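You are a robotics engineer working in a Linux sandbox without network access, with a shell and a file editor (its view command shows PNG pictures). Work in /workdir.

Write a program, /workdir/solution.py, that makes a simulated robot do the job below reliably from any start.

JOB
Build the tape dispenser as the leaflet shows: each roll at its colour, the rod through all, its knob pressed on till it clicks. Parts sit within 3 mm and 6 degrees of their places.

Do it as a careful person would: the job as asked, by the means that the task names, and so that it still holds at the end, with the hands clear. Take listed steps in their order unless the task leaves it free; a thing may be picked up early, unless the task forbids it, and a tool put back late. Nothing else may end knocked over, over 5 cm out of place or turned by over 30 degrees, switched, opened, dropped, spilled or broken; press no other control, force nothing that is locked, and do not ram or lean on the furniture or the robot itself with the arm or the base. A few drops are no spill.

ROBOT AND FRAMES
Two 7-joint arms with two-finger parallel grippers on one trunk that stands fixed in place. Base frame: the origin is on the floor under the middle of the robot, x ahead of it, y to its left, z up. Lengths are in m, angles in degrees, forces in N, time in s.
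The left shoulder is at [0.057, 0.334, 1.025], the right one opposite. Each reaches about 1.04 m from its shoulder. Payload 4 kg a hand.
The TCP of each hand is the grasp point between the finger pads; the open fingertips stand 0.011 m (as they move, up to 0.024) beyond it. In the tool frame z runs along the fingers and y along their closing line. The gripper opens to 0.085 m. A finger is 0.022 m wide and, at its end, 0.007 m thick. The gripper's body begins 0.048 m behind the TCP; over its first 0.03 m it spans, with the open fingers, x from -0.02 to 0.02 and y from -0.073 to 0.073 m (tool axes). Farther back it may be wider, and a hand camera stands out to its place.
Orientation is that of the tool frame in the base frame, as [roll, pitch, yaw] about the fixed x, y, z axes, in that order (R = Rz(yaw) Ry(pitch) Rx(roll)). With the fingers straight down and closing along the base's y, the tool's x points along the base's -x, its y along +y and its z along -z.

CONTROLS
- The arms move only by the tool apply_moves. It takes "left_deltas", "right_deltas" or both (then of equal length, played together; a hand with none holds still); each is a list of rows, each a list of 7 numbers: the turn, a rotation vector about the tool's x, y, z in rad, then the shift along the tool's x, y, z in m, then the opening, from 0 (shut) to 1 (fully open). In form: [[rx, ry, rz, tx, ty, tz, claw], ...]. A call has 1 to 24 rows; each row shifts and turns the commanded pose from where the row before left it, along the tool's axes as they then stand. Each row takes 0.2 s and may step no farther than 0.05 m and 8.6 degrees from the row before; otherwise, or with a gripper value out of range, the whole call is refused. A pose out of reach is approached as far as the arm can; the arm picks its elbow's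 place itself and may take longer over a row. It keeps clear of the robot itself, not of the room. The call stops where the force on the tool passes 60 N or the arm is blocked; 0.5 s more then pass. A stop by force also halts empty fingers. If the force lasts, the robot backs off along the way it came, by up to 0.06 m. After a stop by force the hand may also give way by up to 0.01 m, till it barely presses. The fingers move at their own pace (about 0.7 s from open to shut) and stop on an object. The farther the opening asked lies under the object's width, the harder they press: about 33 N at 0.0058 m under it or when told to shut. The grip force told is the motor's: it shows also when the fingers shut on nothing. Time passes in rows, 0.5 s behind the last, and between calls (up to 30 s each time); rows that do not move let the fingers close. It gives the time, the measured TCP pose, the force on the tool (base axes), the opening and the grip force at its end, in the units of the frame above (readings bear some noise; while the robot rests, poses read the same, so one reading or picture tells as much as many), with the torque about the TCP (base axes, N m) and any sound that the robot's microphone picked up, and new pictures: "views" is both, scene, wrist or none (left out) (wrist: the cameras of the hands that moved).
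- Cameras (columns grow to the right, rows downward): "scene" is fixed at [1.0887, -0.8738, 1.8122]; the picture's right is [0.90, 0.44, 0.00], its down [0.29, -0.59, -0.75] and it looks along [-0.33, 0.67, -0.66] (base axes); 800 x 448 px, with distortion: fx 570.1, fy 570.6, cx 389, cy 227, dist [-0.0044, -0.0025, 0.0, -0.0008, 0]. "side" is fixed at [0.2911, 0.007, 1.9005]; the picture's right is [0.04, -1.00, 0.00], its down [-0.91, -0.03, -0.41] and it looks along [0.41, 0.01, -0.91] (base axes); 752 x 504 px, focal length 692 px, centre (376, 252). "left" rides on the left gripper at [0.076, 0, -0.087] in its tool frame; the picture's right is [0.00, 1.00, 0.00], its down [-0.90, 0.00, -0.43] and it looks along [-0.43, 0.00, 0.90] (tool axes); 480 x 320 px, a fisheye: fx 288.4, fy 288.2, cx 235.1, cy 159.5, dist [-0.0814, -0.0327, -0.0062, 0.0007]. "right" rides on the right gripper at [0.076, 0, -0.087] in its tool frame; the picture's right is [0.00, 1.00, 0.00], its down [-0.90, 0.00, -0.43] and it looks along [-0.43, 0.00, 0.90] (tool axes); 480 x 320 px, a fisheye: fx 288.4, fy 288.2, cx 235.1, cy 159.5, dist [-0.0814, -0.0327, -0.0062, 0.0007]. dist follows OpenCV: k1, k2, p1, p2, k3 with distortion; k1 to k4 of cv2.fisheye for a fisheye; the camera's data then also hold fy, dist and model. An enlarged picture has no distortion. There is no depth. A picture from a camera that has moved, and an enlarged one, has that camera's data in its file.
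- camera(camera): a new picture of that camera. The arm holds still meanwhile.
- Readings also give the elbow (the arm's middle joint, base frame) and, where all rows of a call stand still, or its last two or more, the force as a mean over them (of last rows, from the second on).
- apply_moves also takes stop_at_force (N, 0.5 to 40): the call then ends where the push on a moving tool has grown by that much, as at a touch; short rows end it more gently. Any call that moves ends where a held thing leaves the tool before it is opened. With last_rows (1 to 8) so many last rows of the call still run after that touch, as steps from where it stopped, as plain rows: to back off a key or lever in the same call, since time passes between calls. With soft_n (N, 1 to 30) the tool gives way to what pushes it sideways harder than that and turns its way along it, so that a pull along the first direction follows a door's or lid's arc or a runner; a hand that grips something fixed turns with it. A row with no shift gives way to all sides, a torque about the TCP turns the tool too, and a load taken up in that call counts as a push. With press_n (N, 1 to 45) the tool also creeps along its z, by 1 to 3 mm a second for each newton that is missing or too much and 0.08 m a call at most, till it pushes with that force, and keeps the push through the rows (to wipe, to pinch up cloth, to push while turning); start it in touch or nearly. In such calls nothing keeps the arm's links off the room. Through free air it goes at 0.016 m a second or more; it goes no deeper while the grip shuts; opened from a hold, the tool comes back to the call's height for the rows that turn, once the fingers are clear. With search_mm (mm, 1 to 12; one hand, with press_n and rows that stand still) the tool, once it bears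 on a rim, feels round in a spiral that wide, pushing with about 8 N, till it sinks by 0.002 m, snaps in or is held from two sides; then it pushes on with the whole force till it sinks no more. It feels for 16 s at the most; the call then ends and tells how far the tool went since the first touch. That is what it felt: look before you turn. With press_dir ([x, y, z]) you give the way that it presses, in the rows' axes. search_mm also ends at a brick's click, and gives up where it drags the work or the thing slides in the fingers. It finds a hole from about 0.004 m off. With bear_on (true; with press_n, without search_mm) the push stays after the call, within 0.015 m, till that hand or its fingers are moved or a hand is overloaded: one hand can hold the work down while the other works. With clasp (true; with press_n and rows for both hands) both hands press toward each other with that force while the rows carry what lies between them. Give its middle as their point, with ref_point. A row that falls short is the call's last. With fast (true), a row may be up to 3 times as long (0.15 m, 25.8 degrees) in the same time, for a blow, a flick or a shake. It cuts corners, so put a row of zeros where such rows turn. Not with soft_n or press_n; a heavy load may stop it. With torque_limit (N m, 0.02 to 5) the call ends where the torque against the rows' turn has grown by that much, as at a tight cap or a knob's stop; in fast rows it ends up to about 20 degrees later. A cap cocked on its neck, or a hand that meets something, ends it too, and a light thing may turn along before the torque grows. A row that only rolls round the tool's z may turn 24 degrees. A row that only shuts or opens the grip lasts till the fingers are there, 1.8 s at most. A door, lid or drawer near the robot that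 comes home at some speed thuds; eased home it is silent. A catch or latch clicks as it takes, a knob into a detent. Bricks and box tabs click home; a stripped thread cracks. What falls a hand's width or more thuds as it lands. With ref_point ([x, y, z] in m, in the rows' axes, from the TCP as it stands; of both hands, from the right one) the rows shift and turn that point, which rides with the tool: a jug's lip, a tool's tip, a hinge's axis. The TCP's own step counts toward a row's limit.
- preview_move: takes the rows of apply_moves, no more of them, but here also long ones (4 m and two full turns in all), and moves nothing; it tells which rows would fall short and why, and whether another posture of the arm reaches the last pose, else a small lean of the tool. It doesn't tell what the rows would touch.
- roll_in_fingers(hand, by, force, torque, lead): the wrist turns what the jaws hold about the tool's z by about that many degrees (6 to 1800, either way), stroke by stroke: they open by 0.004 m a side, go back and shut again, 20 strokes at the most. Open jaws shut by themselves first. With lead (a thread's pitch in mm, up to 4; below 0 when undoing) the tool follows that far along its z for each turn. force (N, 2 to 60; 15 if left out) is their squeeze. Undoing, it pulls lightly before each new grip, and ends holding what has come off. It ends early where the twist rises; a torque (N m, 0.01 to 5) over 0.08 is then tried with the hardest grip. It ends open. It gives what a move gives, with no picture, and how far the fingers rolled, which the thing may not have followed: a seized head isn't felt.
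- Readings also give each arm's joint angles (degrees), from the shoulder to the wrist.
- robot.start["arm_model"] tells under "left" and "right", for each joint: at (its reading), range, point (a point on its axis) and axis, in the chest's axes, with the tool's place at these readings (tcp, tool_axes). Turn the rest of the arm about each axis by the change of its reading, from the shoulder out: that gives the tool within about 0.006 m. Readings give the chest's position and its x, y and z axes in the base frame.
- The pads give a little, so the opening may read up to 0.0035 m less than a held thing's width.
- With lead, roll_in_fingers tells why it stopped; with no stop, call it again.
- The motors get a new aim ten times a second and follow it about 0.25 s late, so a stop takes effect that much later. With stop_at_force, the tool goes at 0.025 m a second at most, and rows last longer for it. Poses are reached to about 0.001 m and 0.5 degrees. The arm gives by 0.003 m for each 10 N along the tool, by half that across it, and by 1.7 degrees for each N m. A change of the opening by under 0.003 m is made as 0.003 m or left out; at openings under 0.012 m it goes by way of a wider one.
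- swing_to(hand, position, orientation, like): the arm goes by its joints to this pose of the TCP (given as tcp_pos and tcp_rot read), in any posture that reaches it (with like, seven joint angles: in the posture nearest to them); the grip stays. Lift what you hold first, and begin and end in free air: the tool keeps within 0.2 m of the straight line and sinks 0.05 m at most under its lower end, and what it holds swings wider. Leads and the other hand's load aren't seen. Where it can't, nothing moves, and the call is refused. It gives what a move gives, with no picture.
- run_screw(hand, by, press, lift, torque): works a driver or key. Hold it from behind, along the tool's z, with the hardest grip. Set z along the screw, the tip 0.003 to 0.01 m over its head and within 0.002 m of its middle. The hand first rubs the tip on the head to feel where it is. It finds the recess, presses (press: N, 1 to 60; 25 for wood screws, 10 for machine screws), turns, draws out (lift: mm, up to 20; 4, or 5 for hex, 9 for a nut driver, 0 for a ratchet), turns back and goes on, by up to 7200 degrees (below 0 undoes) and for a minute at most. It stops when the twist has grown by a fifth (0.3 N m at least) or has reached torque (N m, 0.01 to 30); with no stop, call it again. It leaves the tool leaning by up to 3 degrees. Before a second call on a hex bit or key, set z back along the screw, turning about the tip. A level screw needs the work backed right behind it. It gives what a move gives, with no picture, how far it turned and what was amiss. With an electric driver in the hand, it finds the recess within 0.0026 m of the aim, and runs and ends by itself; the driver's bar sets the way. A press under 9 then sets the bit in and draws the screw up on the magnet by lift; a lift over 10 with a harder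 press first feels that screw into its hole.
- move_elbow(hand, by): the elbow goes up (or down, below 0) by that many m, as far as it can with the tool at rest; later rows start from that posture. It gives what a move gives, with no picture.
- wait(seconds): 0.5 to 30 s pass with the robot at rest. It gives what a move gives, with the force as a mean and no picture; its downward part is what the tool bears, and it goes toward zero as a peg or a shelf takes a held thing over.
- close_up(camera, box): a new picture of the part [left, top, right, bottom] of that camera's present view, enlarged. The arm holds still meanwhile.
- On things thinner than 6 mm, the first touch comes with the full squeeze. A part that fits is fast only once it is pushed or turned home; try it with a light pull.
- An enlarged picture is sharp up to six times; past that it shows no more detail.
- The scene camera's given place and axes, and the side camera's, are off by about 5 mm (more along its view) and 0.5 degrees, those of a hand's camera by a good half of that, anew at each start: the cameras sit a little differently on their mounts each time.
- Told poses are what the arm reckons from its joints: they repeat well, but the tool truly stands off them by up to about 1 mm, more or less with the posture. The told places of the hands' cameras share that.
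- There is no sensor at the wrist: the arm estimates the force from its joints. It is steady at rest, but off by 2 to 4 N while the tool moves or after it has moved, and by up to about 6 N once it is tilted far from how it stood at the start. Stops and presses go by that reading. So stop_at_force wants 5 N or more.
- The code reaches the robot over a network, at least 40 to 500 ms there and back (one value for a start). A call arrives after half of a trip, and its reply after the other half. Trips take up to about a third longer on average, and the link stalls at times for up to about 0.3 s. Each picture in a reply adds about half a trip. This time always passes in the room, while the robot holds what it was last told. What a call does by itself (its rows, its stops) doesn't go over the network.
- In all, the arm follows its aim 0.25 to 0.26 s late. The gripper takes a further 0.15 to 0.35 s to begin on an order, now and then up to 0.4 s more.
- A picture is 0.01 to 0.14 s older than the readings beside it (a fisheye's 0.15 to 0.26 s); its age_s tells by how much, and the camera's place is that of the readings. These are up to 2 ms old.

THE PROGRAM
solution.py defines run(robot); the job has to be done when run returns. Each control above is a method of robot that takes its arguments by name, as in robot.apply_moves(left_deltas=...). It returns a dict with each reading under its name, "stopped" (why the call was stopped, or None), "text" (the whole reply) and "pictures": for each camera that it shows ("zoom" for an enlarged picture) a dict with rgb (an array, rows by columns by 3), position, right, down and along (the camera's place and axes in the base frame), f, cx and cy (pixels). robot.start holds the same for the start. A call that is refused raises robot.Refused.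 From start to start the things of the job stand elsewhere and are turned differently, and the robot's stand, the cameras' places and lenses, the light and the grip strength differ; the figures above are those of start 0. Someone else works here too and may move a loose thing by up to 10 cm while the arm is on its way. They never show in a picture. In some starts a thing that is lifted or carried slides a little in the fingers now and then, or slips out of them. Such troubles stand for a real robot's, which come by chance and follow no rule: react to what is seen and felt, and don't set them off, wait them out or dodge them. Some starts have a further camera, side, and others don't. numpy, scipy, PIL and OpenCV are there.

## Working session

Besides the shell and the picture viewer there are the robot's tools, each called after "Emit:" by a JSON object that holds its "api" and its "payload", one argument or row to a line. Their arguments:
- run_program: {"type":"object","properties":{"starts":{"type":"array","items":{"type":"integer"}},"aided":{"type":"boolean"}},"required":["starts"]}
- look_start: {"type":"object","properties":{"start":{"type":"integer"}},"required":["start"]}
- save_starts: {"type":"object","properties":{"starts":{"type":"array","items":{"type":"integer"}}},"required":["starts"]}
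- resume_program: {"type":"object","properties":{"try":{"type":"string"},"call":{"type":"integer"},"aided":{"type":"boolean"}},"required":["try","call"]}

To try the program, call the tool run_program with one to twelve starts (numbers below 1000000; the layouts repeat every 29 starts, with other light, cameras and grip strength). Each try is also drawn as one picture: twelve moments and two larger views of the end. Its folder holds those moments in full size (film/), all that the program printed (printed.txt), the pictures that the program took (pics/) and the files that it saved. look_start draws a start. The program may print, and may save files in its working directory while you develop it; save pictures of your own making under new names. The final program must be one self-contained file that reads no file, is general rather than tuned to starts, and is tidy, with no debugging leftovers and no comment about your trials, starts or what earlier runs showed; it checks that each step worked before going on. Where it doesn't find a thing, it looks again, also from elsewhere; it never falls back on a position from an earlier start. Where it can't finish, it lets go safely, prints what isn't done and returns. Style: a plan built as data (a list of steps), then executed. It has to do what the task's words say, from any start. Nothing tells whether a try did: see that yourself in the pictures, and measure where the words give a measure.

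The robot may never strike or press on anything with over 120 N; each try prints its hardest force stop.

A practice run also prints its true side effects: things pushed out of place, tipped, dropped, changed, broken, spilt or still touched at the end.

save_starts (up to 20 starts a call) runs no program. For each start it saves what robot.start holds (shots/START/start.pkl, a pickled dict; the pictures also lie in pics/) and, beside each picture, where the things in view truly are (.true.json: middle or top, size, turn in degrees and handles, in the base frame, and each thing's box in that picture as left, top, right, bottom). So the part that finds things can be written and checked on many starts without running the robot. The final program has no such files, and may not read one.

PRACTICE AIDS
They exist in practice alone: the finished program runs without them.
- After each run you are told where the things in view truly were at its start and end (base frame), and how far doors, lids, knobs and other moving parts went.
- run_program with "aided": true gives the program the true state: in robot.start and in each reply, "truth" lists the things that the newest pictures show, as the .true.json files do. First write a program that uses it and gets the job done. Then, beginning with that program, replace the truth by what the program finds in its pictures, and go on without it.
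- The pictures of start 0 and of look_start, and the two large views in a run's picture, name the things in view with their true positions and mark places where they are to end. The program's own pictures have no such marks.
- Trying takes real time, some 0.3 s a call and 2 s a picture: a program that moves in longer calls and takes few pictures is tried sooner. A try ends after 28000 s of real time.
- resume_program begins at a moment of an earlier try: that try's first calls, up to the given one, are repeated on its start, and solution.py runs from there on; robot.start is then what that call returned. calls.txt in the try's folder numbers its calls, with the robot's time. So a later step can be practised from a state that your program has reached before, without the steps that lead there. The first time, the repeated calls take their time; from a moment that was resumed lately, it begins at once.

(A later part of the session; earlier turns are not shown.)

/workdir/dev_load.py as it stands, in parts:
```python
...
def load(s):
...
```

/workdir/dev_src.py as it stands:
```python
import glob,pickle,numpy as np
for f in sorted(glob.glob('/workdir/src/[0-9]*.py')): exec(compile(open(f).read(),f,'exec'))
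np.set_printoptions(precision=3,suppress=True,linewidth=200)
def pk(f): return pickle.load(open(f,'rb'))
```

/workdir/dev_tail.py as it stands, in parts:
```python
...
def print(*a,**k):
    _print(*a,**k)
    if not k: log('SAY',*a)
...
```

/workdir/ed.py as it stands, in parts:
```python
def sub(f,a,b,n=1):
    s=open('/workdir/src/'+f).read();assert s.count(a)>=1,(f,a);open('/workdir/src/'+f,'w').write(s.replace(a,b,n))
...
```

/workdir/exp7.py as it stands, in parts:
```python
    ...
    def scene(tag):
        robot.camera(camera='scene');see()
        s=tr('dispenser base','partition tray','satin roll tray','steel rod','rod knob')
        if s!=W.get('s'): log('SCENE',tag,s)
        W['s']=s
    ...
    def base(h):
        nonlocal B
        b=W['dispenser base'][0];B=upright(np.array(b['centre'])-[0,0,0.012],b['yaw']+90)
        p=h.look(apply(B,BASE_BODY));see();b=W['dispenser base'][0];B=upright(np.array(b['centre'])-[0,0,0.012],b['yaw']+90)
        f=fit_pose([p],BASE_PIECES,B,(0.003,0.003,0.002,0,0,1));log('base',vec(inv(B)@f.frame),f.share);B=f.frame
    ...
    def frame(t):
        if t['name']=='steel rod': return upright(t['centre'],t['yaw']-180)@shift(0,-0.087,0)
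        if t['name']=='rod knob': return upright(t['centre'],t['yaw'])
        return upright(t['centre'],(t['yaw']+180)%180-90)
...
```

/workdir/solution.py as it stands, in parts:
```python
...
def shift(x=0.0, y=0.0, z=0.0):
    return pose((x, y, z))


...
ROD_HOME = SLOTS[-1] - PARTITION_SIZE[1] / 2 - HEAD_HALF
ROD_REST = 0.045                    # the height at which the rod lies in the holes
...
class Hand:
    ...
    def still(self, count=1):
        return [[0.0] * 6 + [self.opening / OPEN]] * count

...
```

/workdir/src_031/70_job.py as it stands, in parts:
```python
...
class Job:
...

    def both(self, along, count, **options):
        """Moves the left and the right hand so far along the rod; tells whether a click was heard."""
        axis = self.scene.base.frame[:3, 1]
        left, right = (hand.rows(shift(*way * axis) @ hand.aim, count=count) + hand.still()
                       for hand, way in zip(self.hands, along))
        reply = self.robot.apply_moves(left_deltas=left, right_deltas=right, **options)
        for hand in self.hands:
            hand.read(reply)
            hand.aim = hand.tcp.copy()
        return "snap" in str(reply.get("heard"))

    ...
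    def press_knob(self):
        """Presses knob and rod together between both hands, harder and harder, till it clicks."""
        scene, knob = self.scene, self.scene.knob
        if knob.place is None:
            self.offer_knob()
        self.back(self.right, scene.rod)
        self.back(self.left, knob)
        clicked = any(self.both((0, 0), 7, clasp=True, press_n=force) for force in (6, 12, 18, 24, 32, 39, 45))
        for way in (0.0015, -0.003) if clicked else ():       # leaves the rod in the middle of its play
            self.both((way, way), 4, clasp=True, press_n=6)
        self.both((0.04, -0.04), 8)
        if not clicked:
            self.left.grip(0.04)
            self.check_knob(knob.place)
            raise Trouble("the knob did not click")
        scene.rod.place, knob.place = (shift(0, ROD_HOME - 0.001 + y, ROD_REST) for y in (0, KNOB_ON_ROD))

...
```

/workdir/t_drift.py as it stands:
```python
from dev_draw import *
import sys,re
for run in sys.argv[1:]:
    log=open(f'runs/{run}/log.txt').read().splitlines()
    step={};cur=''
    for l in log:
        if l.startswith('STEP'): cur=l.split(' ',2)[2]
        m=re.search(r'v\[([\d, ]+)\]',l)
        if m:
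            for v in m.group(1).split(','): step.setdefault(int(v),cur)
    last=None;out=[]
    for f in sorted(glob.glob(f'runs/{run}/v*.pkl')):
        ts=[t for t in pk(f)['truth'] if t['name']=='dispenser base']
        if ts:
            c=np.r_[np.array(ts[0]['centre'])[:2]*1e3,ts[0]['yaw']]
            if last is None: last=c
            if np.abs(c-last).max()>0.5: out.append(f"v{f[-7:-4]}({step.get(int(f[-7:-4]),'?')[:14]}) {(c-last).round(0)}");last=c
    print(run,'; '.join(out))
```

View /workdir/tmp/end12.png

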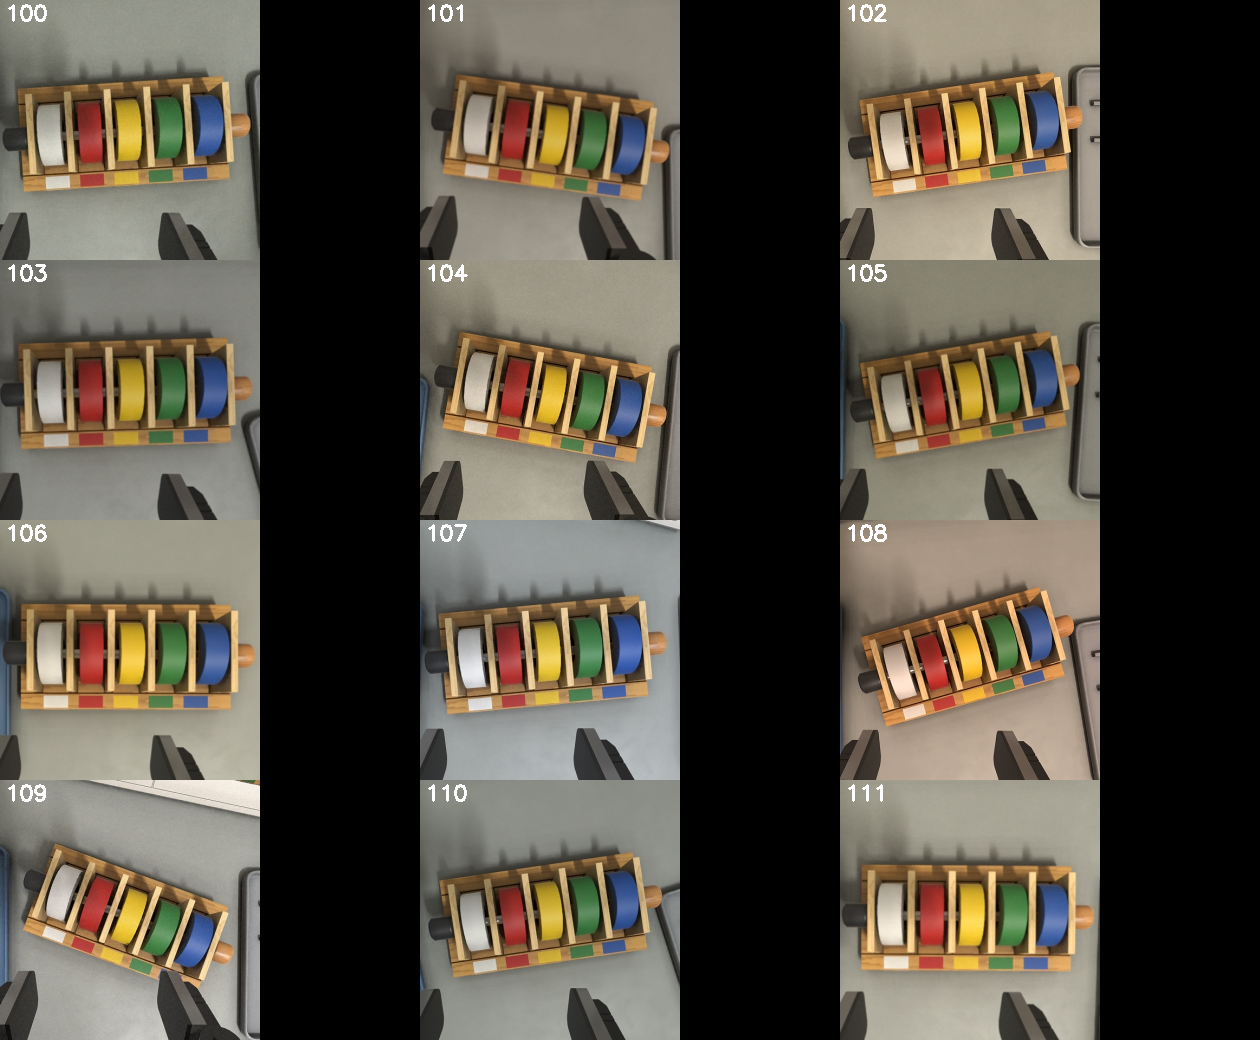

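```bash
cd /workdir && cat score.py; cat > t_play.py <<'E'
from dev_draw import *
import sys
rows=[]
for d in sorted(sum((glob.glob(f'runs/{p}') for p in sys.argv[1:]),[])):
    fs=sorted(glob.glob(d+'/v*.pkl'))
    T=None
    for f in fs[::-1][:8]:
        t=pk(f)['truth'];n=[x['name'] for x in t]
        if n.count('partition')==6 and 'steel rod' in n and 'rod knob' in n and 'dispenser base' in n: T=t;break
    if T is None: continue
    g=lambda n:np.array([x['centre'] for x in T if x['name']==n])*1e3
    b=g('dispenser base')[0];P=g('partition');ax=np.linalg.svd(P[:,:2]-P[:,:2].mean(0))[2][0];ax*=np.sign(ax[1]);lat=np.array([ax[1],-ax[0]])
    r,k=g('steel rod')[0],g('rod knob')[0]
    row=[(P[:,:2].mean(0)-b[:2])@lat,(r-b)[:2]@lat,(k-b)[:2]@lat,(r-b)[:2]@ax,(k-b)[:2]@ax,r[2],k[2]]
    if abs(row[4]-102)<5: rows.append(row)
    if len(sys.argv)==2: print(d,np.round(row,1))
rows=np.array(rows);print(len(rows),'lat part/rod/knob, along rod/knob, z');print('mean',rows.mean(0).round(2));print('sd',rows.std(0).round(2));print('min',rows.min(0).round(1));print('max',rows.max(0).round(1))
E
python t_play.py '029*' '030*' '031*'; grep -h -A1 "heard: snap" runs/03[01]*/log.txt | grep "apply l" | grep snap | cut -c1-100 | head -20; ls start0/pics; python - <<'E'
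import json,glob
for f in glob.glob('/workdir/shots/0/pics/*true.json')[:1]+glob.glob('/workdir/shots/0/*true.json')[:1]:
    d=json.load(open(f));print(f,str(d)[:1500])
E
```

```text
from dev_draw import *
import sys
def score(truth):
    B=[tframe(t) for t in truth if t['name']=='dispenser base'][0];o={'partition':[],'satin roll':[],'steel rod':[],'rod knob':[]}
    for t in truth:
        if t['name'] in o:
            p=apply(inv(B),t['centre']);k=t['name']
            ref={'partition':[(0,y,PARTITION_SEAT) for y in SLOTS],'satin roll':[(0,y,ROLL_SEAT) for y in CRADLES],'steel rod':[(0,ROD_HOME+.097,ROD_REST)],'rod knob':[(0,ROD_HOME+KNOB_ON_ROD,ROD_REST)]}[k]
            d=min((p-r for r in np.array(ref)),key=np.linalg.norm)*1e3;o[k].append(d)
    return ' | '.join(f"{k.split()[-1]} "+(' '.join(f'{d[1]:.1f}' for d in v) if k=='satin roll' else '')+f' max{max(v,key=np.linalg.norm).round(1).tolist()}' for k,v in o.items() if v)
if __name__=='__main__':
  for run in sys.argv[1:]:
    print(run,score(pk(sorted(glob.glob(f'runs/{run}/v*.pkl'))[-1])['truth']))
30 lat part/rod/knob, along rod/knob, z
mean [ -0.08  -1.31  -1.13  -3.57 102.38 785.   785.  ]
sd [0.32 0.44 0.76 0.56 0.7  0.   0.  ]
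min [ -0.7  -2.3  -2.4  -4.9 100.9 785.  785. ]
max [  0.5  -0.5   1.3  -2.8 103.6 785.  785. ]
    #328 t483.4 apply l p [762.4 222.8 807.3] F [2.9, 16.7, 1.0] w 0.0 q [  5  62   8  51 -25  61 -7
    #338 t503.5 apply l p [700.1 225.  806.5] F [-6.5, 31.8, 6.9] w 0.0 q [ 10  57  14  62 -28  62 -
    #363 t529.2 apply l p [740.1 233.2 807.9] F [-2.3, 16.7, 2.2] w 0.0 q [  7  64  14  46 -28  72 -
    #397 t723.2 apply l p [705.8 118.1 807.3] F [-3.5, 17.4, 4.1] w 0.0 q [ 15  60   7  53 -21  64 -
    #332 t620.9 apply l p [755.6 204.2 806.4] F [2.2, 16.9, -0.4] w 0.0 q [  7  61   8  54 -25  59 -
    #326 t586.2 apply l p [701.1 197.4 807.7] F [-8.3, 23.0, 4.2] w 0.0 q [ 11  57  14  60 -28  63 -
    #327 t498.3 apply l p [757.7 213.4 808. ] F [-2.8, 31.9, 5.9] w 0.0 q [ 10  63  16  48 -28  66 -
    #673 t1077.7 apply l p [758.4 121.2 806.9] F [4.9, 30.0, 5.0] w 0.0 q [ 27  66  44  50 -56  68 -
    #343 t588.4 apply l p [687.6 222.1 807.1] F [-6.1, 21.6, 1.6] w 0.0 q [ 10  55  14  66 -29  60 -
    #328 t498.0 apply l p [727.7 240.  807.5] F [-0.9, 25.2, 2.5] w 0.0 q [  6  63  11  48 -24  71 -
    #332 t511.6 apply l p [747.9 126.3 807.4] F [6.1, 29.9, 6.1] w 0.0 q [ 13  61   5  51 -20  58 -8
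    #327 t501.2 apply l p [715.  230.2 806.7] F [-3.3, 29.3, 4.2] w 0.0 q [  9  60  15  55 -27  67 -
    #349 t555.1 apply l p [686.7 207.5 808. ] F [-9.9, 23.5, 4.0] w 0.0 q [ 16  55  24  68 -38  60 -
    #349 t683.9 apply l p [751.8 318.2 808.9] F [6.1, 15.8, 0.4] w 0.0 q [-13  65 -21  46   2  67 -6
    #354 t599.0 apply l p [708.  212.2 807.2] F [-4.7, 28.5, 7.5] w 0.0 q [ 13  59  21  58 -33  66 -
    #326 t534.5 apply l p [717.5 171.9 808.7] F [-4.4, 29.2, 4.9] w 0.0 q [ 11  61   9  51 -22  68 -
    #326 t595.7 apply l p [692.2 307.9 808.3] F [-1.9, 16.4, 2.7] w 0.0 q [  0  56  10  62 -25  64 -
    #350 t628.5 apply l p [748.9 133.2 807.9] F [-2.1, 32.1, 7.4] w 0.0 q [ 17  63  16  47 -27  65 -
    #351 t553.5 apply l p [738.3 231.9 807.4] F [-2.6, 22.8, 2.9] w 0.0 q [  8  64  18  46 -30  73 -
    #335 t535.3 apply l p [788.4 222.7 807.3] F [2.4, 17.9, -0.1] w 0.0 q [  4  63   7  49 -26  58 -
000_left.json
000_left.png
000_right.json
000_right.png
000_scene.json
000_scene.png
000_side.json
000_side.png
/workdir/shots/0/pics/000_side.true.json {'time_s': 0.0, 'things': [{'name': 'dispenser base', 'centre': [0.756, 0.01, 0.752], 'size': [0.208, 0.104, 0.024], 'yaw': -94.0, 'tilt': 0, 'foot_top_z': [0.74, 0.764], 'box': [324, 250, 447, 320]}, {'name': 'partition', 'centre': [0.735, 0.405, 0.771], 'size': [0.006, 0.07, 0.054], 'yaw': -90.0, 'tilt': 0, 'foot_top_z': [0.744, 0.798], 'box': [152, 260, 170, 309]}, {'name': 'partition', 'centre': [0.735, 0.367, 0.771], 'size': [0.006, 0.07, 0.054], 'yaw': -90.0, 'tilt': 0, 'foot_top_z': [0.744, 0.798], 'box': [174, 261, 191, 309]}, {'name': 'partition', 'centre': [0.735, 0.329, 0.771], 'size': [0.006, 0.07, 0.054], 'yaw': -90.0, 'tilt': 0, 'foot_top_z': [0.744, 0.798], 'box': [196, 262, 212, 310]}, {'name': 'partition', 'centre':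 [0.735, 0.291, 0.771], 'size': [0.006, 0.07, 0.054], 'yaw': -90.0, 'tilt': 0, 'foot_top_z': [0.744, 0.798], 'box': [218, 262, 233, 311]}, {'name': 'partition', 'centre': [0.735, 0.253, 0.771], 'size': [0.006, 0.07, 0.054], 'yaw': -90.0, 'tilt': 0, 'foot_top_z': [0.744, 0.798], 'box': [241, 263, 254, 311]}, {'name': 'partition', 'centre': [0.735, 0.215, 0.771], 'size': [0.006, 0.07, 0.054], 'yaw': -90.0, 'tilt': 0, 'foot_top_z': [0.744, 0.798], 'box': [263, 264, 275, 312]}, {'name': 'satin roll', 'centre': [0.736, -0.313, 0.772], 'size': [0.02, 0.056, 0.056], 'yaw': -94.0, 'tilt': 3, 'foot_top_z': [0.743, 0.801], 'box': [562, 280, 582, 314]}, {'name': 'satin roll', 'centre': [0.748, -0.16, 0.772], 'size': [0.02, 0.056, 0.056], 'yaw': -94.0, 'tilt':
```

```bash
cd /workdir && cp solution.py final_032.py && python - <<'E'
from ed import *
import inspect
print(inspect.getsource(sub))
f='70_job.py'
import os
f=f if not os.path.exists('src/'+f) else f
sub(f,'''    def both(self, along, count, **options):
        """Moves the left and the right hand so far along the rod; tells whether a click was heard."""
        axis = self.scene.base.frame[:3, 1]
        left, right = (hand.rows(shift(*way * axis) @ hand.aim, count=count) + hand.still()
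                       for hand, way in zip(self.hands, along))
''','''    def both(self, ways, count, **options):
        """Moves the left and the right hand so far across and along the rod; tells whether a click was heard."""
        axes = self.scene.base.frame[:3, :2]
        left, right = (hand.rows(shift(*axes @ way) @ hand.aim, count=count) + hand.still()
                       for hand, way in zip(self.hands, ways))
''')
sub(f,'''self.both((0, 0), 7, clasp''','''self.both([(0, 0)] * 2, 7, clasp''')
sub(f,'''        for way in (0.0015, -0.003) if clicked else ():       # leaves the rod in the middle of its play
            self.both((way, way), 4, clasp=True, press_n=6)
        self.both((0.04, -0.04), 8)
''','''        for way in [(-0.0005, 0.0015), (0.002, -0.003)] if clicked else []:     # leaves the rod in the middle of its play
            self.both([way] * 2, 4, clasp=True, press_n=6)
        self.both([(0, 0.04), (0, -0.04)], 8)
''')
E
diff -r src src_031; ./mk.sh
```

```text
def sub(f,a,b,n=1):
    s=open('/workdir/src/'+f).read();assert s.count(a)>=1,(f,a);open('/workdir/src/'+f,'w').write(s.replace(a,b,n))

diff -r src/70_job.py src_031/70_job.py
362,366c362,366
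<     def both(self, ways, count, **options):
<         """Moves the left and the right hand so far across and along the rod; tells whether a click was heard."""
<         axes = self.scene.base.frame[:3, :2]
<         left, right = (hand.rows(shift(*axes @ way) @ hand.aim, count=count) + hand.still()
<                        for hand, way in zip(self.hands, ways))
---
>     def both(self, along, count, **options):
>         """Moves the left and the right hand so far along the rod; tells whether a click was heard."""
>         axis = self.scene.base.frame[:3, 1]
>         left, right = (hand.rows(shift(*way * axis) @ hand.aim, count=count) + hand.still()
>                        for hand, way in zip(self.hands, along))
410,413c410,413
<         clicked = any(self.both([(0, 0)] * 2, 7, clasp=True, press_n=force) for force in (6, 12, 18, 24, 32, 39, 45))
<         for way in [(-0.0005, 0.0015), (0.002, -0.003)] if clicked else []:     # leaves the rod in the middle of its play
<             self.both([way] * 2, 4, clasp=True, press_n=6)
<         self.both([(0, 0.04), (0, -0.04)], 8)
---
>         clicked = any(self.both((0, 0), 7, clasp=True, press_n=force) for force in (6, 12, 18, 24, 32, 39, 45))
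>         for way in (0.0015, -0.003) if clicked else ():       # leaves the rod in the middle of its play
>             self.both((way, way), 4, clasp=True, press_n=6)
>         self.both((0.04, -0.04), 8)
1789 solution.py
```

Emit:
{"api": "run_program", "payload": {
  "starts": [58,59,60,61,62,63,64,65],
  "aided": true
}}

```text
start 58: the program ran to its end; ended at 544 s after 376 calls; force stops 0; side effects: none; picture: runs/033_start58/film.png
truly, at the start (base frame, m): dispenser base middle [0.756, 0.01, 0.752], turned -94.0 degrees; partition middle [0.735, 0.405, 0.771], turned -90.0 degrees; partition middle [0.735, 0.367, 0.771], turned -90.0 degrees; partition middle [0.735, 0.329, 0.771], turned -90.0 degrees; partition middle [0.735, 0.291, 0.771], turned -90.0 degrees; partition middle [0.735, 0.253, 0.771], turned -90.0 degrees; partition middle [0.735, 0.215, 0.771], turned -90.0 degrees; satin roll middle [0.736, -0.313, 0.772], turned -94.0 degrees; satin roll middle [0.748, -0.16, 0.772], turned -94.0 degrees; satin roll middle [0.732, -0.364, 0.772], turned -94.0 degrees; satin roll middle [0.74, -0.262, 0.772], turned -94.0 degrees; satin roll middle [0.744, -0.211, 0.772], turned -94.0 degrees; steel rod middle [0.645, -0.256, 0.758], turned 176.0 degrees; rod knob middle [0.643, 0.264, 0.755], turned 0.0 degrees; satin roll tray middle [0.701, -0.259, 0.749], turned -94.0 degrees
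truly, at the end (base frame, m): dispenser base middle [0.765, 0.007, 0.752], turned -92.0 degrees; partition middle [0.761, -0.079, 0.775], turned -92.0 degrees; partition middle [0.763, -0.044, 0.775], turned -93.0 degrees; partition middle [0.764, -0.01, 0.775], turned -93.0 degrees; partition middle [0.766, 0.025, 0.775], turned -92.0 degrees; partition middle [0.767, 0.059, 0.775], turned -93.0 degrees; partition middle [0.769, 0.094, 0.775], turned -92.0 degrees; satin roll middle [0.768, 0.076, 0.782], turned -92.0 degrees; satin roll middle [0.766, 0.042, 0.782], turned -92.0 degrees; satin roll middle [0.765, 0.007, 0.782], turned -92.0 degrees; satin roll middle [0.763, -0.027, 0.782], turned -92.0 degrees; satin roll middle [0.762, -0.062, 0.782], turned -92.0 degrees; steel rod middle [0.765, 0.002, 0.785], turned 177.0 degrees; rod knob middle [0.77, 0.108, 0.785], turned 177.0 degrees; partition tray middle [0.7, 0.309, 0.748], turned -90.0 degrees; satin roll tray middle [0.701, -0.259, 0.749], turned -95.0 degrees
The dispenser is built.

start 59: the program ran to its end; ended at 684 s after 387 calls; force stops 0; side effects: none; picture: runs/033_start59/film.png
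truly, at the start (base frame, m): dispenser base middle [0.721, 0.155, 0.752], turned -87.0 degrees; partition middle [0.712, 0.506, 0.771], turned -89.0 degrees; partition middle [0.712, 0.468, 0.771], turned -89.0 degrees; partition middle [0.713, 0.43, 0.771], turned -89.0 degrees; partition middle [0.713, 0.392, 0.771], turned -89.0 degrees; partition middle [0.713, 0.354, 0.771], turned -89.0 degrees; partition middle [0.714, 0.316, 0.771], turned -89.0 degrees; satin roll middle [0.732, -0.186, 0.772], turned -96.0 degrees; satin roll middle [0.748, -0.034, 0.772], turned -96.0 degrees; satin roll middle [0.727, -0.236, 0.772], turned -96.0 degrees; satin roll middle [0.738, -0.135, 0.772], turned -96.0 degrees; satin roll middle [0.743, -0.084, 0.772], turned -96.0 degrees; steel rod middle [0.643, -0.126, 0.758], turned 174.0 degrees; rod knob middle [0.622, 0.364, 0.755], turned 1.0 degrees; partition tray middle [0.678, 0.411, 0.748], turned -89.0 degrees; satin roll tray middle [0.699, -0.131, 0.749], turned -96.0 degrees
truly, at the end (base frame, m): dispenser base middle [0.726, 0.157, 0.752], turned -86.0 degrees; partition middle [0.732, 0.071, 0.775], turned -86.0 degrees; partition middle [0.73, 0.106, 0.775], turned -86.0 degrees; partition middle [0.728, 0.14, 0.775], turned -86.0 degrees; partition middle [0.725, 0.174, 0.775], turned -86.0 degrees; partition middle [0.723, 0.209, 0.775], turned -86.0 degrees; partition middle [0.72, 0.243, 0.775], turned -86.0 degrees; satin roll middle [0.721, 0.226, 0.782], turned -86.0 degrees; satin roll middle [0.724, 0.191, 0.782], turned -86.0 degrees; satin roll middle [0.726, 0.157, 0.782], turned -86.0 degrees; satin roll middle [0.729, 0.122, 0.782], turned -86.0 degrees; satin roll middle [0.731,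 0.087, 0.782], turned -86.0 degrees; steel rod middle [0.726, 0.153, 0.785], turned -177.0 degrees; rod knob middle [0.72, 0.258, 0.785], turned 3.0 degrees; partition tray middle [0.678, 0.41, 0.748], turned -89.0 degrees; yellow t-shirt middle [0.778, -0.506, 0.77], its own corners (two of the hem, then the upper outer ends) [[0.767, -0.474, 0.749], [0.76, -0.5, 0.741], [0.692, -0.564, 0.741], [0.878, -0.479, 0.742]], the middle of its top edge [0.795, -0.55, 0.742], 21% lying open
knob onto the rod: the knob is not where it was
The dispenser is built.

start 60: the program ran to its end; ended at 541 s after 369 calls; force stops 0; side effects: none; picture: runs/033_start60/film.png
truly, at the start (base frame, m): dispenser base middle [0.775, 0.095, 0.752], turned -85.0 degrees; partition middle [0.705, 0.46, 0.771], turned -93.0 degrees; partition middle [0.703, 0.422, 0.771], turned -93.0 degrees; partition middle [0.701, 0.384, 0.771], turned -93.0 degrees; partition middle [0.699, 0.346, 0.771], turned -93.0 degrees; partition middle [0.697, 0.308, 0.771], turned -93.0 degrees; partition middle [0.695, 0.27, 0.771], turned -93.0 degrees; satin roll middle [0.732, -0.231, 0.772], turned -81.0 degrees; satin roll middle [0.707, -0.08, 0.772], turned -81.0 degrees; satin roll middle [0.741, -0.281, 0.772], turned -81.0 degrees; satin roll middle [0.724, -0.181, 0.772], turned -81.0 degrees; satin roll middle [0.715, -0.13, 0.772], turned -81.0 degrees; steel rod middle [0.63, -0.197, 0.758], turned -171.0 degrees; rod knob middle [0.606, 0.324, 0.755], turned -3.0 degrees; satin roll tray middle [0.686, -0.187, 0.749], turned -81.0 degrees; partition tray middle [0.665, 0.367, 0.748], turned -93.0 degrees
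truly, at the end (base frame, m): dispenser base middle [0.777, 0.098, 0.752], turned -85.0 degrees; partition middle [0.784, 0.012, 0.775], turned -85.0 degrees; partition middle [0.781, 0.046, 0.775], turned -85.0 degrees; partition middle [0.778, 0.081, 0.775], turned -85.0 degrees; partition middle [0.775, 0.116, 0.775], turned -85.0 degrees; partition middle [0.772, 0.15, 0.775], turned -85.0 degrees; partition middle [0.768, 0.184, 0.775], turned -85.0 degrees; satin roll middle [0.77, 0.168, 0.782], turned -85.0 degrees; satin roll middle [0.773, 0.133, 0.782], turned -85.0 degrees; satin roll middle [0.777, 0.098, 0.782], turned -85.0 degrees; satin roll middle [0.78, 0.065, 0.782], turned -85.0 degrees; satin roll middle [0.783, 0.029, 0.782], turned -85.0 degrees; steel rod middle [0.776, 0.094, 0.785], turned -175.0 degrees; rod knob middle [0.767, 0.2, 0.785], turned 5.0 degrees; partition tray middle [0.665, 0.365, 0.748], turned -93.0 degrees; yellow t-shirt middle [0.778, -0.556, 0.77], its own corners (two of the hem, then the upper outer ends) [[0.767, -0.524, 0.749], [0.76, -0.55, 0.741], [0.692, -0.614, 0.741], [0.878, -0.529, 0.742]], the middle of its top edge [0.795, -0.6, 0.742], 21% lying open
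The dispenser is built.

start 61: the program ran to its end; ended at 687 s after 369 calls; force stops 0; side effects: none; picture: runs/033_start61/film.png
truly, at the start (base frame, m): dispenser base middle [0.744, 0.101, 0.752], turned -97.0 degrees; partition middle [0.716, 0.457, 0.771], turned -97.0 degrees; partition middle [0.711, 0.419, 0.771], turned -97.0 degrees; partition middle [0.706, 0.382, 0.771], turned -97.0 degrees; partition middle [0.701, 0.344, 0.771], turned -97.0 degrees; partition middle [0.697, 0.306, 0.771], turned -97.0 degrees; partition middle [0.692, 0.269, 0.771], turned -97.0 degrees; satin roll middle [0.72, -0.226, 0.772], turned -89.0 degrees; satin roll middle [0.719, -0.073, 0.772], turned -89.0 degrees; satin roll middle [0.721, -0.277, 0.772], turned -89.0 degrees; satin roll middle [0.72, -0.175, 0.772], turned -89.0 degrees; satin roll middle [0.719, -0.124, 0.772], turned -89.0 degrees; steel rod middle [0.625, -0.177, 0.758], turned -179.0 degrees; rod knob middle [0.607, 0.329, 0.755], turned -7.0 degrees; partition tray middle [0.669, 0.367, 0.748], turned -97.0 degrees
truly, at the end (base frame, m): dispenser base middle [0.749, 0.102, 0.752], turned -96.0 degrees; partition middle [0.74, 0.016, 0.775], turned -96.0 degrees; partition middle [0.744, 0.05, 0.775], turned -96.0 degrees; partition middle [0.748, 0.085, 0.775], turned -96.0 degrees; partition middle [0.752, 0.119, 0.775], turned -96.0 degrees; partition middle [0.755, 0.154, 0.775], turned -96.0 degrees; partition middle [0.759, 0.188, 0.775], turned -96.0 degrees; satin roll middle [0.756, 0.171, 0.782], turned -96.0 degrees; satin roll middle [0.753, 0.137, 0.782], turned -96.0 degrees; satin roll middle [0.749, 0.102, 0.782], turned -96.0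 degrees; satin roll middle [0.746, 0.068, 0.782], turned -96.0 degrees; satin roll middle [0.742, 0.033, 0.782], turned -96.0 degrees; steel rod middle [0.748, 0.097, 0.785], turned 173.0 degrees; rod knob middle [0.761, 0.203, 0.785], turned 171.0 degrees; partition tray middle [0.67, 0.368, 0.748], turned -97.0 degrees; yellow t-shirt middle [0.778, -0.556, 0.77], its own corners (two of the hem, then the upper outer ends) [[0.767, -0.524, 0.749], [0.76, -0.55, 0.741], [0.692, -0.614, 0.741], [0.878, -0.529, 0.742]], the middle of its top edge [0.795, -0.6, 0.742], 21% lying open
The dispenser is built.

start 62: the program ran to its end; ended at 537 s after 366 calls; force stops 0; side effects: none; picture: runs/033_start62/film.png
truly, at the start (base frame, m): dispenser base middle [0.77, -0.009, 0.752], turned -80.0 degrees; partition middle [0.735, 0.355, 0.771], turned -90.0 degrees; partition middle [0.735, 0.317, 0.771], turned -90.0 degrees; partition middle [0.735, 0.279, 0.771], turned -90.0 degrees; partition middle [0.735, 0.241, 0.771], turned -90.0 degrees; partition middle [0.735, 0.203, 0.771], turned -90.0 degrees; partition middle [0.735, 0.165, 0.771], turned -90.0 degrees; satin roll middle [0.729, -0.346, 0.772], turned -101.0 degrees; satin roll middle [0.757, -0.196, 0.772], turned -101.0 degrees; satin roll middle [0.72, -0.397, 0.772], turned -101.0 degrees; satin roll middle [0.739, -0.296, 0.772], turned -101.0 degrees; satin roll middle [0.748, -0.246, 0.772], turned -101.0 degrees; steel rod middle [0.645, -0.28, 0.758], turned 169.0 degrees; rod knob middle [0.643, 0.214, 0.755], turned 0.0 degrees; partition tray middle [0.7, 0.26, 0.748], turned -90.0 degrees; satin roll tray middle [0.701, -0.289, 0.749], turned -101.0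 degrees
truly, at the end (base frame, m): dispenser base middle [0.777, -0.009, 0.752], turned -81.0 degrees; partition middle [0.791, -0.094, 0.775], turned -81.0 degrees; partition middle [0.785, -0.06, 0.775], turned -81.0 degrees; partition middle [0.78, -0.026, 0.775], turned -81.0 degrees; partition middle [0.775, 0.008, 0.775], turned -81.0 degrees; partition middle [0.77, 0.043, 0.775], turned -81.0 degrees; partition middle [0.765, 0.076, 0.775], turned -81.0 degrees; satin roll middle [0.767, 0.061, 0.782], turned -81.0 degrees; satin roll middle [0.772, 0.025, 0.782], turned -81.0 degrees; satin roll middle [0.777, -0.01, 0.782], turned -81.0 degrees; satin roll middle [0.782, -0.044, 0.782], turned -81.0 degrees; satin roll middle [0.788, -0.079, 0.782], turned -81.0 degrees; steel rod middle [0.779, -0.013, 0.785], turned -171.0 degrees; rod knob middle [0.763, 0.092, 0.785], turned 7.0 degrees; satin roll tray middle [0.7, -0.289, 0.749], turned -101.0 degrees; partition tray middle [0.7, 0.258, 0.748], turned -90.0 degrees
The dispenser is built.

start 63: the program ran to its end; ended at 605 s after 384 calls; force stops 0; side effects: none; picture: runs/033_start63/film.png
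truly, at the start (base frame, m): dispenser base middle [0.766, -0.003, 0.752], turned -77.0 degrees; partition middle [0.739, 0.359, 0.771], turned -92.0 degrees; partition middle [0.737, 0.321, 0.771], turned -92.0 degrees; partition middle [0.736, 0.283, 0.771], turned -92.0 degrees; partition middle [0.734, 0.245, 0.771], turned -92.0 degrees; partition middle [0.733, 0.207, 0.771], turned -92.0 degrees; partition middle [0.731, 0.169, 0.771], turned -92.0 degrees; satin roll middle [0.718, -0.332, 0.772], turned -83.0 degrees; satin roll middle [0.698, -0.18, 0.772], turned -83.0 degrees; satin roll middle [0.725, -0.383, 0.772], turned -83.0 degrees; satin roll middle [0.711, -0.281, 0.772], turned -83.0 degrees; satin roll middle [0.705, -0.231, 0.772], turned -83.0 degrees; steel rod middle [0.617, -0.295, 0.758], turned -173.0 degrees; rod knob middle [0.642, 0.221, 0.755], turned -2.0 degrees; satin roll tray middle [0.673, -0.286, 0.749], turned -83.0 degrees
truly, at the end (base frame, m): dispenser base middle [0.769, -0.003, 0.752], turned -78.0 degrees; partition middle [0.787, -0.087, 0.775], turned -78.0 degrees; partition middle [0.78, -0.053, 0.775], turned -78.0 degrees; partition middle [0.773, -0.02, 0.775], turned -78.0 degrees; partition middle [0.765, 0.014, 0.775], turned -78.0 degrees; partition middle [0.758, 0.048, 0.775], turned -78.0 degrees; partition middle [0.75, 0.082, 0.775], turned -78.0 degrees; satin roll middle [0.754, 0.066, 0.782], turned -78.0 degrees; satin roll middle [0.761, 0.031, 0.782], turned -78.0 degrees; satin roll middle [0.768, -0.002, 0.782], turned -78.0 degrees; satin roll middle [0.776, -0.037, 0.782], turned -78.0 degrees; satin roll middle [0.783, -0.07, 0.782], turned -78.0 degrees; steel rod middle [0.769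, -0.006, 0.785], turned -167.0 degrees; rod knob middle [0.746, 0.098, 0.785], turned 13.0 degrees; satin roll tray middle [0.673, -0.287, 0.749], turned -83.0 degrees; partition tray middle [0.7, 0.265, 0.748], turned -92.0 degrees
roll onto mark 5: the blue roll slipped out of the right hand
The dispenser is built.

start 64: the program ran to its end; ended at 639 s after 391 calls; force stops 0; side effects: none; picture: runs/033_start64/film.png
truly, at the start (base frame, m): dispenser base middle [0.776, 0.035, 0.752], turned -95.0 degrees; partition middle [0.773, 0.401, 0.771], turned -93.0 degrees; partition middle [0.771, 0.363, 0.771], turned -93.0 degrees; partition middle [0.769, 0.325, 0.771], turned -93.0 degrees; partition middle [0.767, 0.287, 0.771], turned -93.0 degrees; partition middle [0.765, 0.249, 0.771], turned -93.0 degrees; partition middle [0.762, 0.211, 0.771], turned -93.0 degrees; satin roll middle [0.749, -0.295, 0.772], turned -96.0 degrees; satin roll middle [0.765, -0.143, 0.772], turned -96.0 degrees; satin roll middle [0.743, -0.346, 0.772], turned -96.0 degrees; satin roll middle [0.754, -0.245, 0.772], turned -96.0 degrees; satin roll middle [0.759, -0.194, 0.772], turned -96.0 degrees; steel rod middle [0.659, -0.236, 0.758], turned 174.0 degrees; rod knob middle [0.674, 0.265, 0.755], turned -3.0 degrees; satin roll tray middle [0.716, -0.241, 0.749], turned -96.0 degrees
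truly, at the end (base frame, m): dispenser base middle [0.783, 0.036, 0.752], turned -94.0 degrees; partition middle [0.776, -0.05, 0.775], turned -94.0 degrees; partition middle [0.779, -0.016, 0.775], turned -94.0 degrees; partition middle [0.782, 0.019, 0.775], turned -94.0 degrees; partition middle [0.784, 0.053, 0.775], turned -94.0 degrees; partition middle [0.787, 0.088, 0.775], turned -94.0 degrees; partition middle [0.789, 0.122, 0.775], turned -94.0 degrees; satin roll middle [0.788, 0.105, 0.782], turned -94.0 degrees; satin roll middle [0.786, 0.07, 0.782], turned -94.0 degrees; satin roll middle [0.783, 0.036, 0.782], turned -94.0 degrees; satin roll middle [0.78, 0.001, 0.782], turned -94.0 degrees; satin roll middle [0.778, -0.032, 0.782], turned -94.0 degrees; steel rod middle [0.781, 0.031, 0.785], turned 176.0 degrees; rod knob middle [0.789, 0.136, 0.785], turned 176.0 degrees; partition tray middle [0.733, 0.308, 0.748], turned -93.0 degrees; satin roll tray middle [0.715, -0.241, 0.749], turned -96.0 degrees
The dispenser is built.

start 65: the program ran to its end; ended at 732 s after 388 calls; force stops 0; side effects: none; picture: runs/033_start65/film.png
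truly, at the start (base frame, m): dispenser base middle [0.701, -0.009, 0.752], turned -88.0 degrees; partition middle [0.719, 0.349, 0.771], turned -95.0 degrees; partition middle [0.716, 0.312, 0.771], turned -95.0 degrees; partition middle [0.712, 0.274, 0.771], turned -95.0 degrees; partition middle [0.709, 0.236, 0.771], turned -95.0 degrees; partition middle [0.706, 0.198, 0.771], turned -95.0 degrees; partition middle [0.702, 0.16, 0.771], turned -95.0 degrees; satin roll middle [0.712, -0.339, 0.772], turned -97.0 degrees; satin roll middle [0.729, -0.187, 0.772], turned -97.0 degrees; satin roll middle [0.706, -0.39, 0.772], turned -97.0 degrees; satin roll middle [0.717, -0.288, 0.772], turned -97.0 degrees; satin roll middle [0.723, -0.238, 0.772], turned -97.0 degrees; steel rod middle [0.623, -0.279, 0.758], turned 173.0 degrees; rod knob middle [0.615, 0.217, 0.755], turned -5.0 degrees; satin roll tray middle [0.679, -0.284, 0.749], turned -97.0 degrees
truly, at the end (base frame, m): dispenser base middle [0.706, -0.008, 0.752], turned -88.0 degrees; partition middle [0.709, -0.095, 0.775], turned -88.0 degrees; partition middle [0.708, -0.06, 0.775], turned -88.0 degrees; partition middle [0.707, -0.025, 0.775], turned -88.0 degrees; partition middle [0.706, 0.009, 0.775], turned -88.0 degrees; partition middle [0.705, 0.044, 0.775], turned -88.0 degrees; partition middle [0.703, 0.079, 0.775], turned -88.0 degrees; satin roll middle [0.704, 0.062, 0.782], turned -88.0 degrees; satin roll middle [0.705, 0.027, 0.782], turned -88.0 degrees; satin roll middle [0.706, -0.008, 0.782], turned -88.0 degrees; satin roll middle [0.707, -0.042, 0.782], turned -88.0 degrees; satin roll middle [0.708, -0.077, 0.782], turned -88.0 degrees; steel rod middle [0.707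, -0.012, 0.785], turned -178.0 degrees; rod knob middle [0.703, 0.094, 0.785], turned 2.0 degrees; satin roll tray middle [0.678, -0.284, 0.749], turned -97.0 degrees; partition tray middle [0.676, 0.258, 0.748], turned -95.0 degrees
roll onto mark 2: the red roll slipped out of the right hand
The dispenser is built.
```

```bash
cd /workdir && python t_play.py '033*'; python score.py 033_start{58,59,60,61,62,63,64,65} | cut -c1-170; python t_drift.py 033_start{58,62,64}; for s in 58 62 64; do grep -h -A9 "heard: snap" runs/033_start$s/log.txt | head -8 | cut -c1-75; echo; done
```

```text
runs/033_start58 [ -0.    0.2   0.5  -5.  101.1 785.  785. ]
runs/033_start59 [  0.3  -0.3   1.   -4.  101.2 785.  785. ]
runs/033_start60 [ -0.6  -1.4  -0.7  -3.9 102.5 785.  785. ]
runs/033_start61 [  0.7  -0.5   0.9  -5.1 101.7 785.  785. ]
runs/033_start62 [  0.7   1.4   1.2  -4.3 102.  785.  785. ]
runs/033_start63 [ -0.1  -0.6  -0.8  -2.9 103.6 785.  785. ]
runs/033_start64 [ -0.2  -1.6  -1.5  -5.1 100.2 785.  785. ]
runs/033_start65 [  0.3   0.9   0.4  -4.  102.  785.  785. ]
8 lat part/rod/knob, along rod/knob, z
mean [  0.14  -0.23   0.12  -4.29 101.78 785.   785.  ]
sd [0.42 0.96 0.96 0.71 0.95 0.   0.  ]
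min [ -0.6  -1.6  -1.5  -5.1 100.2 785.  785. ]
max [  0.7   1.4   1.2  -2.9 103.6 785.  785. ]
033_start58 partition  max[-1.0, 0.7, 0.0] | roll -0.3 0.3 0.0 0.7 0.3 max[-0.8, 0.7, 0.0] | rod  max[0.2, -2.2, 0.0] | knob  max[1.5, -2.1, 0.0]
033_start59 partition  max[0.4, 0.9, 0.0] | roll -0.2 -0.6 0.0 -0.4 -0.8 max[0.1, -0.8, 0.0] | rod  max[-0.3, -1.2, 0.0] | knob  max[1.1, -2.1, 0.0]
033_start60 partition  max[-1.5, -0.3, 0.0] | roll 0.9 0.5 0.0 1.6 0.1 max[0.1, 1.6, 0.0] | rod  max[-1.3, -1.1, 0.0] | knob  max[-1.1, -0.8, 0.0]
033_start61 partition  max[1.2, -0.1, 0.0] | roll -0.0 0.5 0.0 0.6 0.0 max[0.6, 0.6, 0.0] | rod  max[-0.5, -2.3, 0.0] | knob  max[1.4, -1.5, 0.0]
033_start62 partition  max[1.4, -0.9, 0.0] | roll 1.3 -0.3 -1.0 -0.7 -1.5 max[1.1, 1.3, 0.0] | rod  max[1.3, -1.5, 0.0] | knob  max[2.0, -1.3, 0.0]
033_start63 partition  max[-0.9, 0.3, 0.0] | roll 1.2 0.2 1.2 -0.0 1.0 max[-0.8, 1.2, 0.0] | rod  max[-0.6, -0.2, 0.0] | knob  max[-1.5, 0.3, 0.0]
033_start64 partition  max[-1.0, 0.5, 0.0] | roll -0.2 -0.6 0.0 -0.4 1.2 max[-0.2, 1.2, 0.0] | rod  max[-1.6, -2.4, 0.0] | knob  max[-1.0, -3.1, 0.0]
033_start65 partition  max[0.8, -0.0, 0.0] | roll 0.6 0.3 0.0 0.7 0.4 max[0.4, 0.6, 0.0] | rod  max[0.9, -1.3, 0.0] | knob  max[0.6, -1.2, 0.0]
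033_start58 v026(partition into) [1. 0. 0.]; v036(partition into) [ 1. -1.  0.]; v041(partition into) [1. 0. 0.]; v046(partition into) [ 0. -1.  0.]; v051(partition into) [ 2. -1.  1.]; v053(partition into) [1. 0. 0.]; v101(last look at r) [3. 0. 1.]
033_start62 v046(partition into) [ 0.  0. -1.]; v096(last look at r) [7. 0. 0.]
033_start64 v032(partition into) [1. 0. 0.]; v047(partition into) [1. 0. 0.]; v057(partition into) [1. 0. 0.]; v059(partition into) [ 0. -1.  0.]; v095(rod through al) [0. 1. 0.]; v107(last look at r) [4. 1. 1.]
    #338 t499.1 apply l p [767.6 136.8 807.6] F [1.9, 17.1, 2.7] w 0.0 q [ 
    #338 t499.1 apply r p [ 757.7 -123.2  801.1] F [-2.4, -17.9, 0.9] w 0.0
    #339 t500.6 apply l p [766.7 139.  807.2] F [2.2, 7.0, 2.5] w 0.0 q [ 1
    #339 t500.6 apply r p [ 755.1 -122.5  801.1] F [0.5, -7.8, -0.6] w 0.0 
    #340 t502.2 apply l p [768.2 136.5 807.6] F [1.7, 6.3, 1.2] w 0.0 q [ 1
    #340 t502.2 apply r p [ 756.7 -124.7  801. ] F [-0.5, -5.6, -0.8] w 0.0
    #341 t504.5 apply l p [769.3 169.9 807. ] F [2.3, -1.9, 2.7] w 0.0 q [ 
    #341 t504.5 apply r p [ 753.9 -160.7  800.4] F [0.6, 2.3, 0.1] w 0.0 q 

    #328 t492.3 apply l p [754.6 118.8 807.9] F [1.6, 1.7, 1.3] w 0.0 q [ 2
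    #328 t492.3 apply r p [ 789.4 -139.1  800.7] F [-0.8, -2.3, -1.5] w 0.0
    #329 t493.9 apply l p [755.3 119.2 807.6] F [0.1, 4.9, 2.9] w 0.0 q [ 2
    #329 t493.9 apply r p [ 789.7 -138.2  801.2] F [0.4, -7.1, 0.1] w 0.0 q
    #330 t495.4 apply l p [757.3 117.7 807.6] F [-1.2, 6.6, 2.8] w 0.0 q [ 
    #330 t495.4 apply r p [ 791.7 -139.4  801.1] F [-1.0, -5.4, 0.7] w 0.0 
    #331 t497.8 apply l p [750.9 153.2 806.8] F [1.0, 0.3, 0.1] w 0.0 q [ 2
    #331 t497.8 apply r p [ 797.4 -175.9  801.2] F [-0.7, 1.5, 0.1] w 0.0 q

    #353 t587.9 apply l p [787.7 165.3 807.1] F [-0.6, 31.4, 3.8] w 0.0 q [
    #353 t587.9 apply r p [774.6 -93.7 802. ] F [-6.0, -31.2, 5.0] w 0.0 q 
    #354 t589.6 apply l p [785.6 167.2 806.3] F [1.5, 8.0, 1.0] w 0.0 q [ 1
    #354 t589.6 apply r p [769.4 -93.7 801.2] F [1.2, -9.3, 0.0] w 0.0 q [ 
    #355 t591.3 apply l p [786.4 164.8 806.6] F [1.4, 6.9, 0.2] w 0.0 q [ 1
    #355 t591.3 apply r p [770.1 -96.2 801.4] F [0.3, -5.3, -0.2] w 0.0 q [
    #356 t593.8 apply l p [788.8 198.  805. ] F [-0.6, 0.1, 0.0] w 0.0 q [ 
    #356 t593.8 apply r p [ 765.7 -131.   801.3] F [-0.4, 0.8, -0.1] w 0.0 
```

```bash
cd /workdir && python - <<'E'
from ed import *
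sub('70_job.py','[(-0.0005, 0.0015), (0.002, -0.003)]','[(-0.001, 0.0015), (0.002, -0.002)]')
sub('70_job.py','(shift(0, ROD_HOME - 0.001 + y, ROD_REST)','(shift(0, ROD_HOME - 0.001 + y, ROD_REST)')
E
./mk.sh final && diff solution.py final_032.py; python -m pyflakes solution.py 2>&1 | head; grep -n -i -E "truth|open\(|pickle|imwrite|start [0-9]|trial|debug" solution.py; cp -r src src_034
```

```text
1717 solution.py
1605,1609c1605,1609
<     def both(self, ways, count, **options):
<         """Moves the left and the right hand so far across and along the rod; tells whether a click was heard."""
<         axes = self.scene.base.frame[:3, :2]
<         left, right = (hand.rows(shift(*axes @ way) @ hand.aim, count=count) + hand.still()
<                        for hand, way in zip(self.hands, ways))
---
>     def both(self, along, count, **options):
>         """Moves the left and the right hand so far along the rod; tells whether a click was heard."""
>         axis = self.scene.base.frame[:3, 1]
>         left, right = (hand.rows(shift(*way * axis) @ hand.aim, count=count) + hand.still()
>                        for hand, way in zip(self.hands, along))
1653,1656c1653,1656
<         clicked = any(self.both([(0, 0)] * 2, 7, clasp=True, press_n=force) for force in (6, 12, 18, 24, 32, 39, 45))
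<         for way in [(-0.001, 0.0015), (0.002, -0.002)] if clicked else []:     # leaves the rod in the middle of its play
<             self.both([way] * 2, 4, clasp=True, press_n=6)
<         self.both([(0, 0.04), (0, -0.04)], 8)
---
>         clicked = any(self.both((0, 0), 7, clasp=True, press_n=force) for force in (6, 12, 18, 24, 32, 39, 45))
>         for way in (0.0015, -0.003) if clicked else ():       # leaves the rod in the middle of its play
>             self.both((way, way), 4, clasp=True, press_n=6)
>         self.both((0.04, -0.04), 8)
python3.13: No module named pyflakes
481:    def best_of(trials):
482:        scores = scored(trials.reshape(-1, 4, 4)).reshape(trials.shape[:2])
483:        return trials[np.arange(len(trials)), scores.argmax(1)], scores.max(1)
489:    trials = spins @ frames[:, None]
490:    trials[..., 3] = frames[:, None, :, 3]
491:    frames, scores = best_of(trials)
1075:    def way_into_open(self, part):
1416:        scene, hand, way = self.scene, self.scene.nearer_hand(part), self.scene.way_into_open(part)
```

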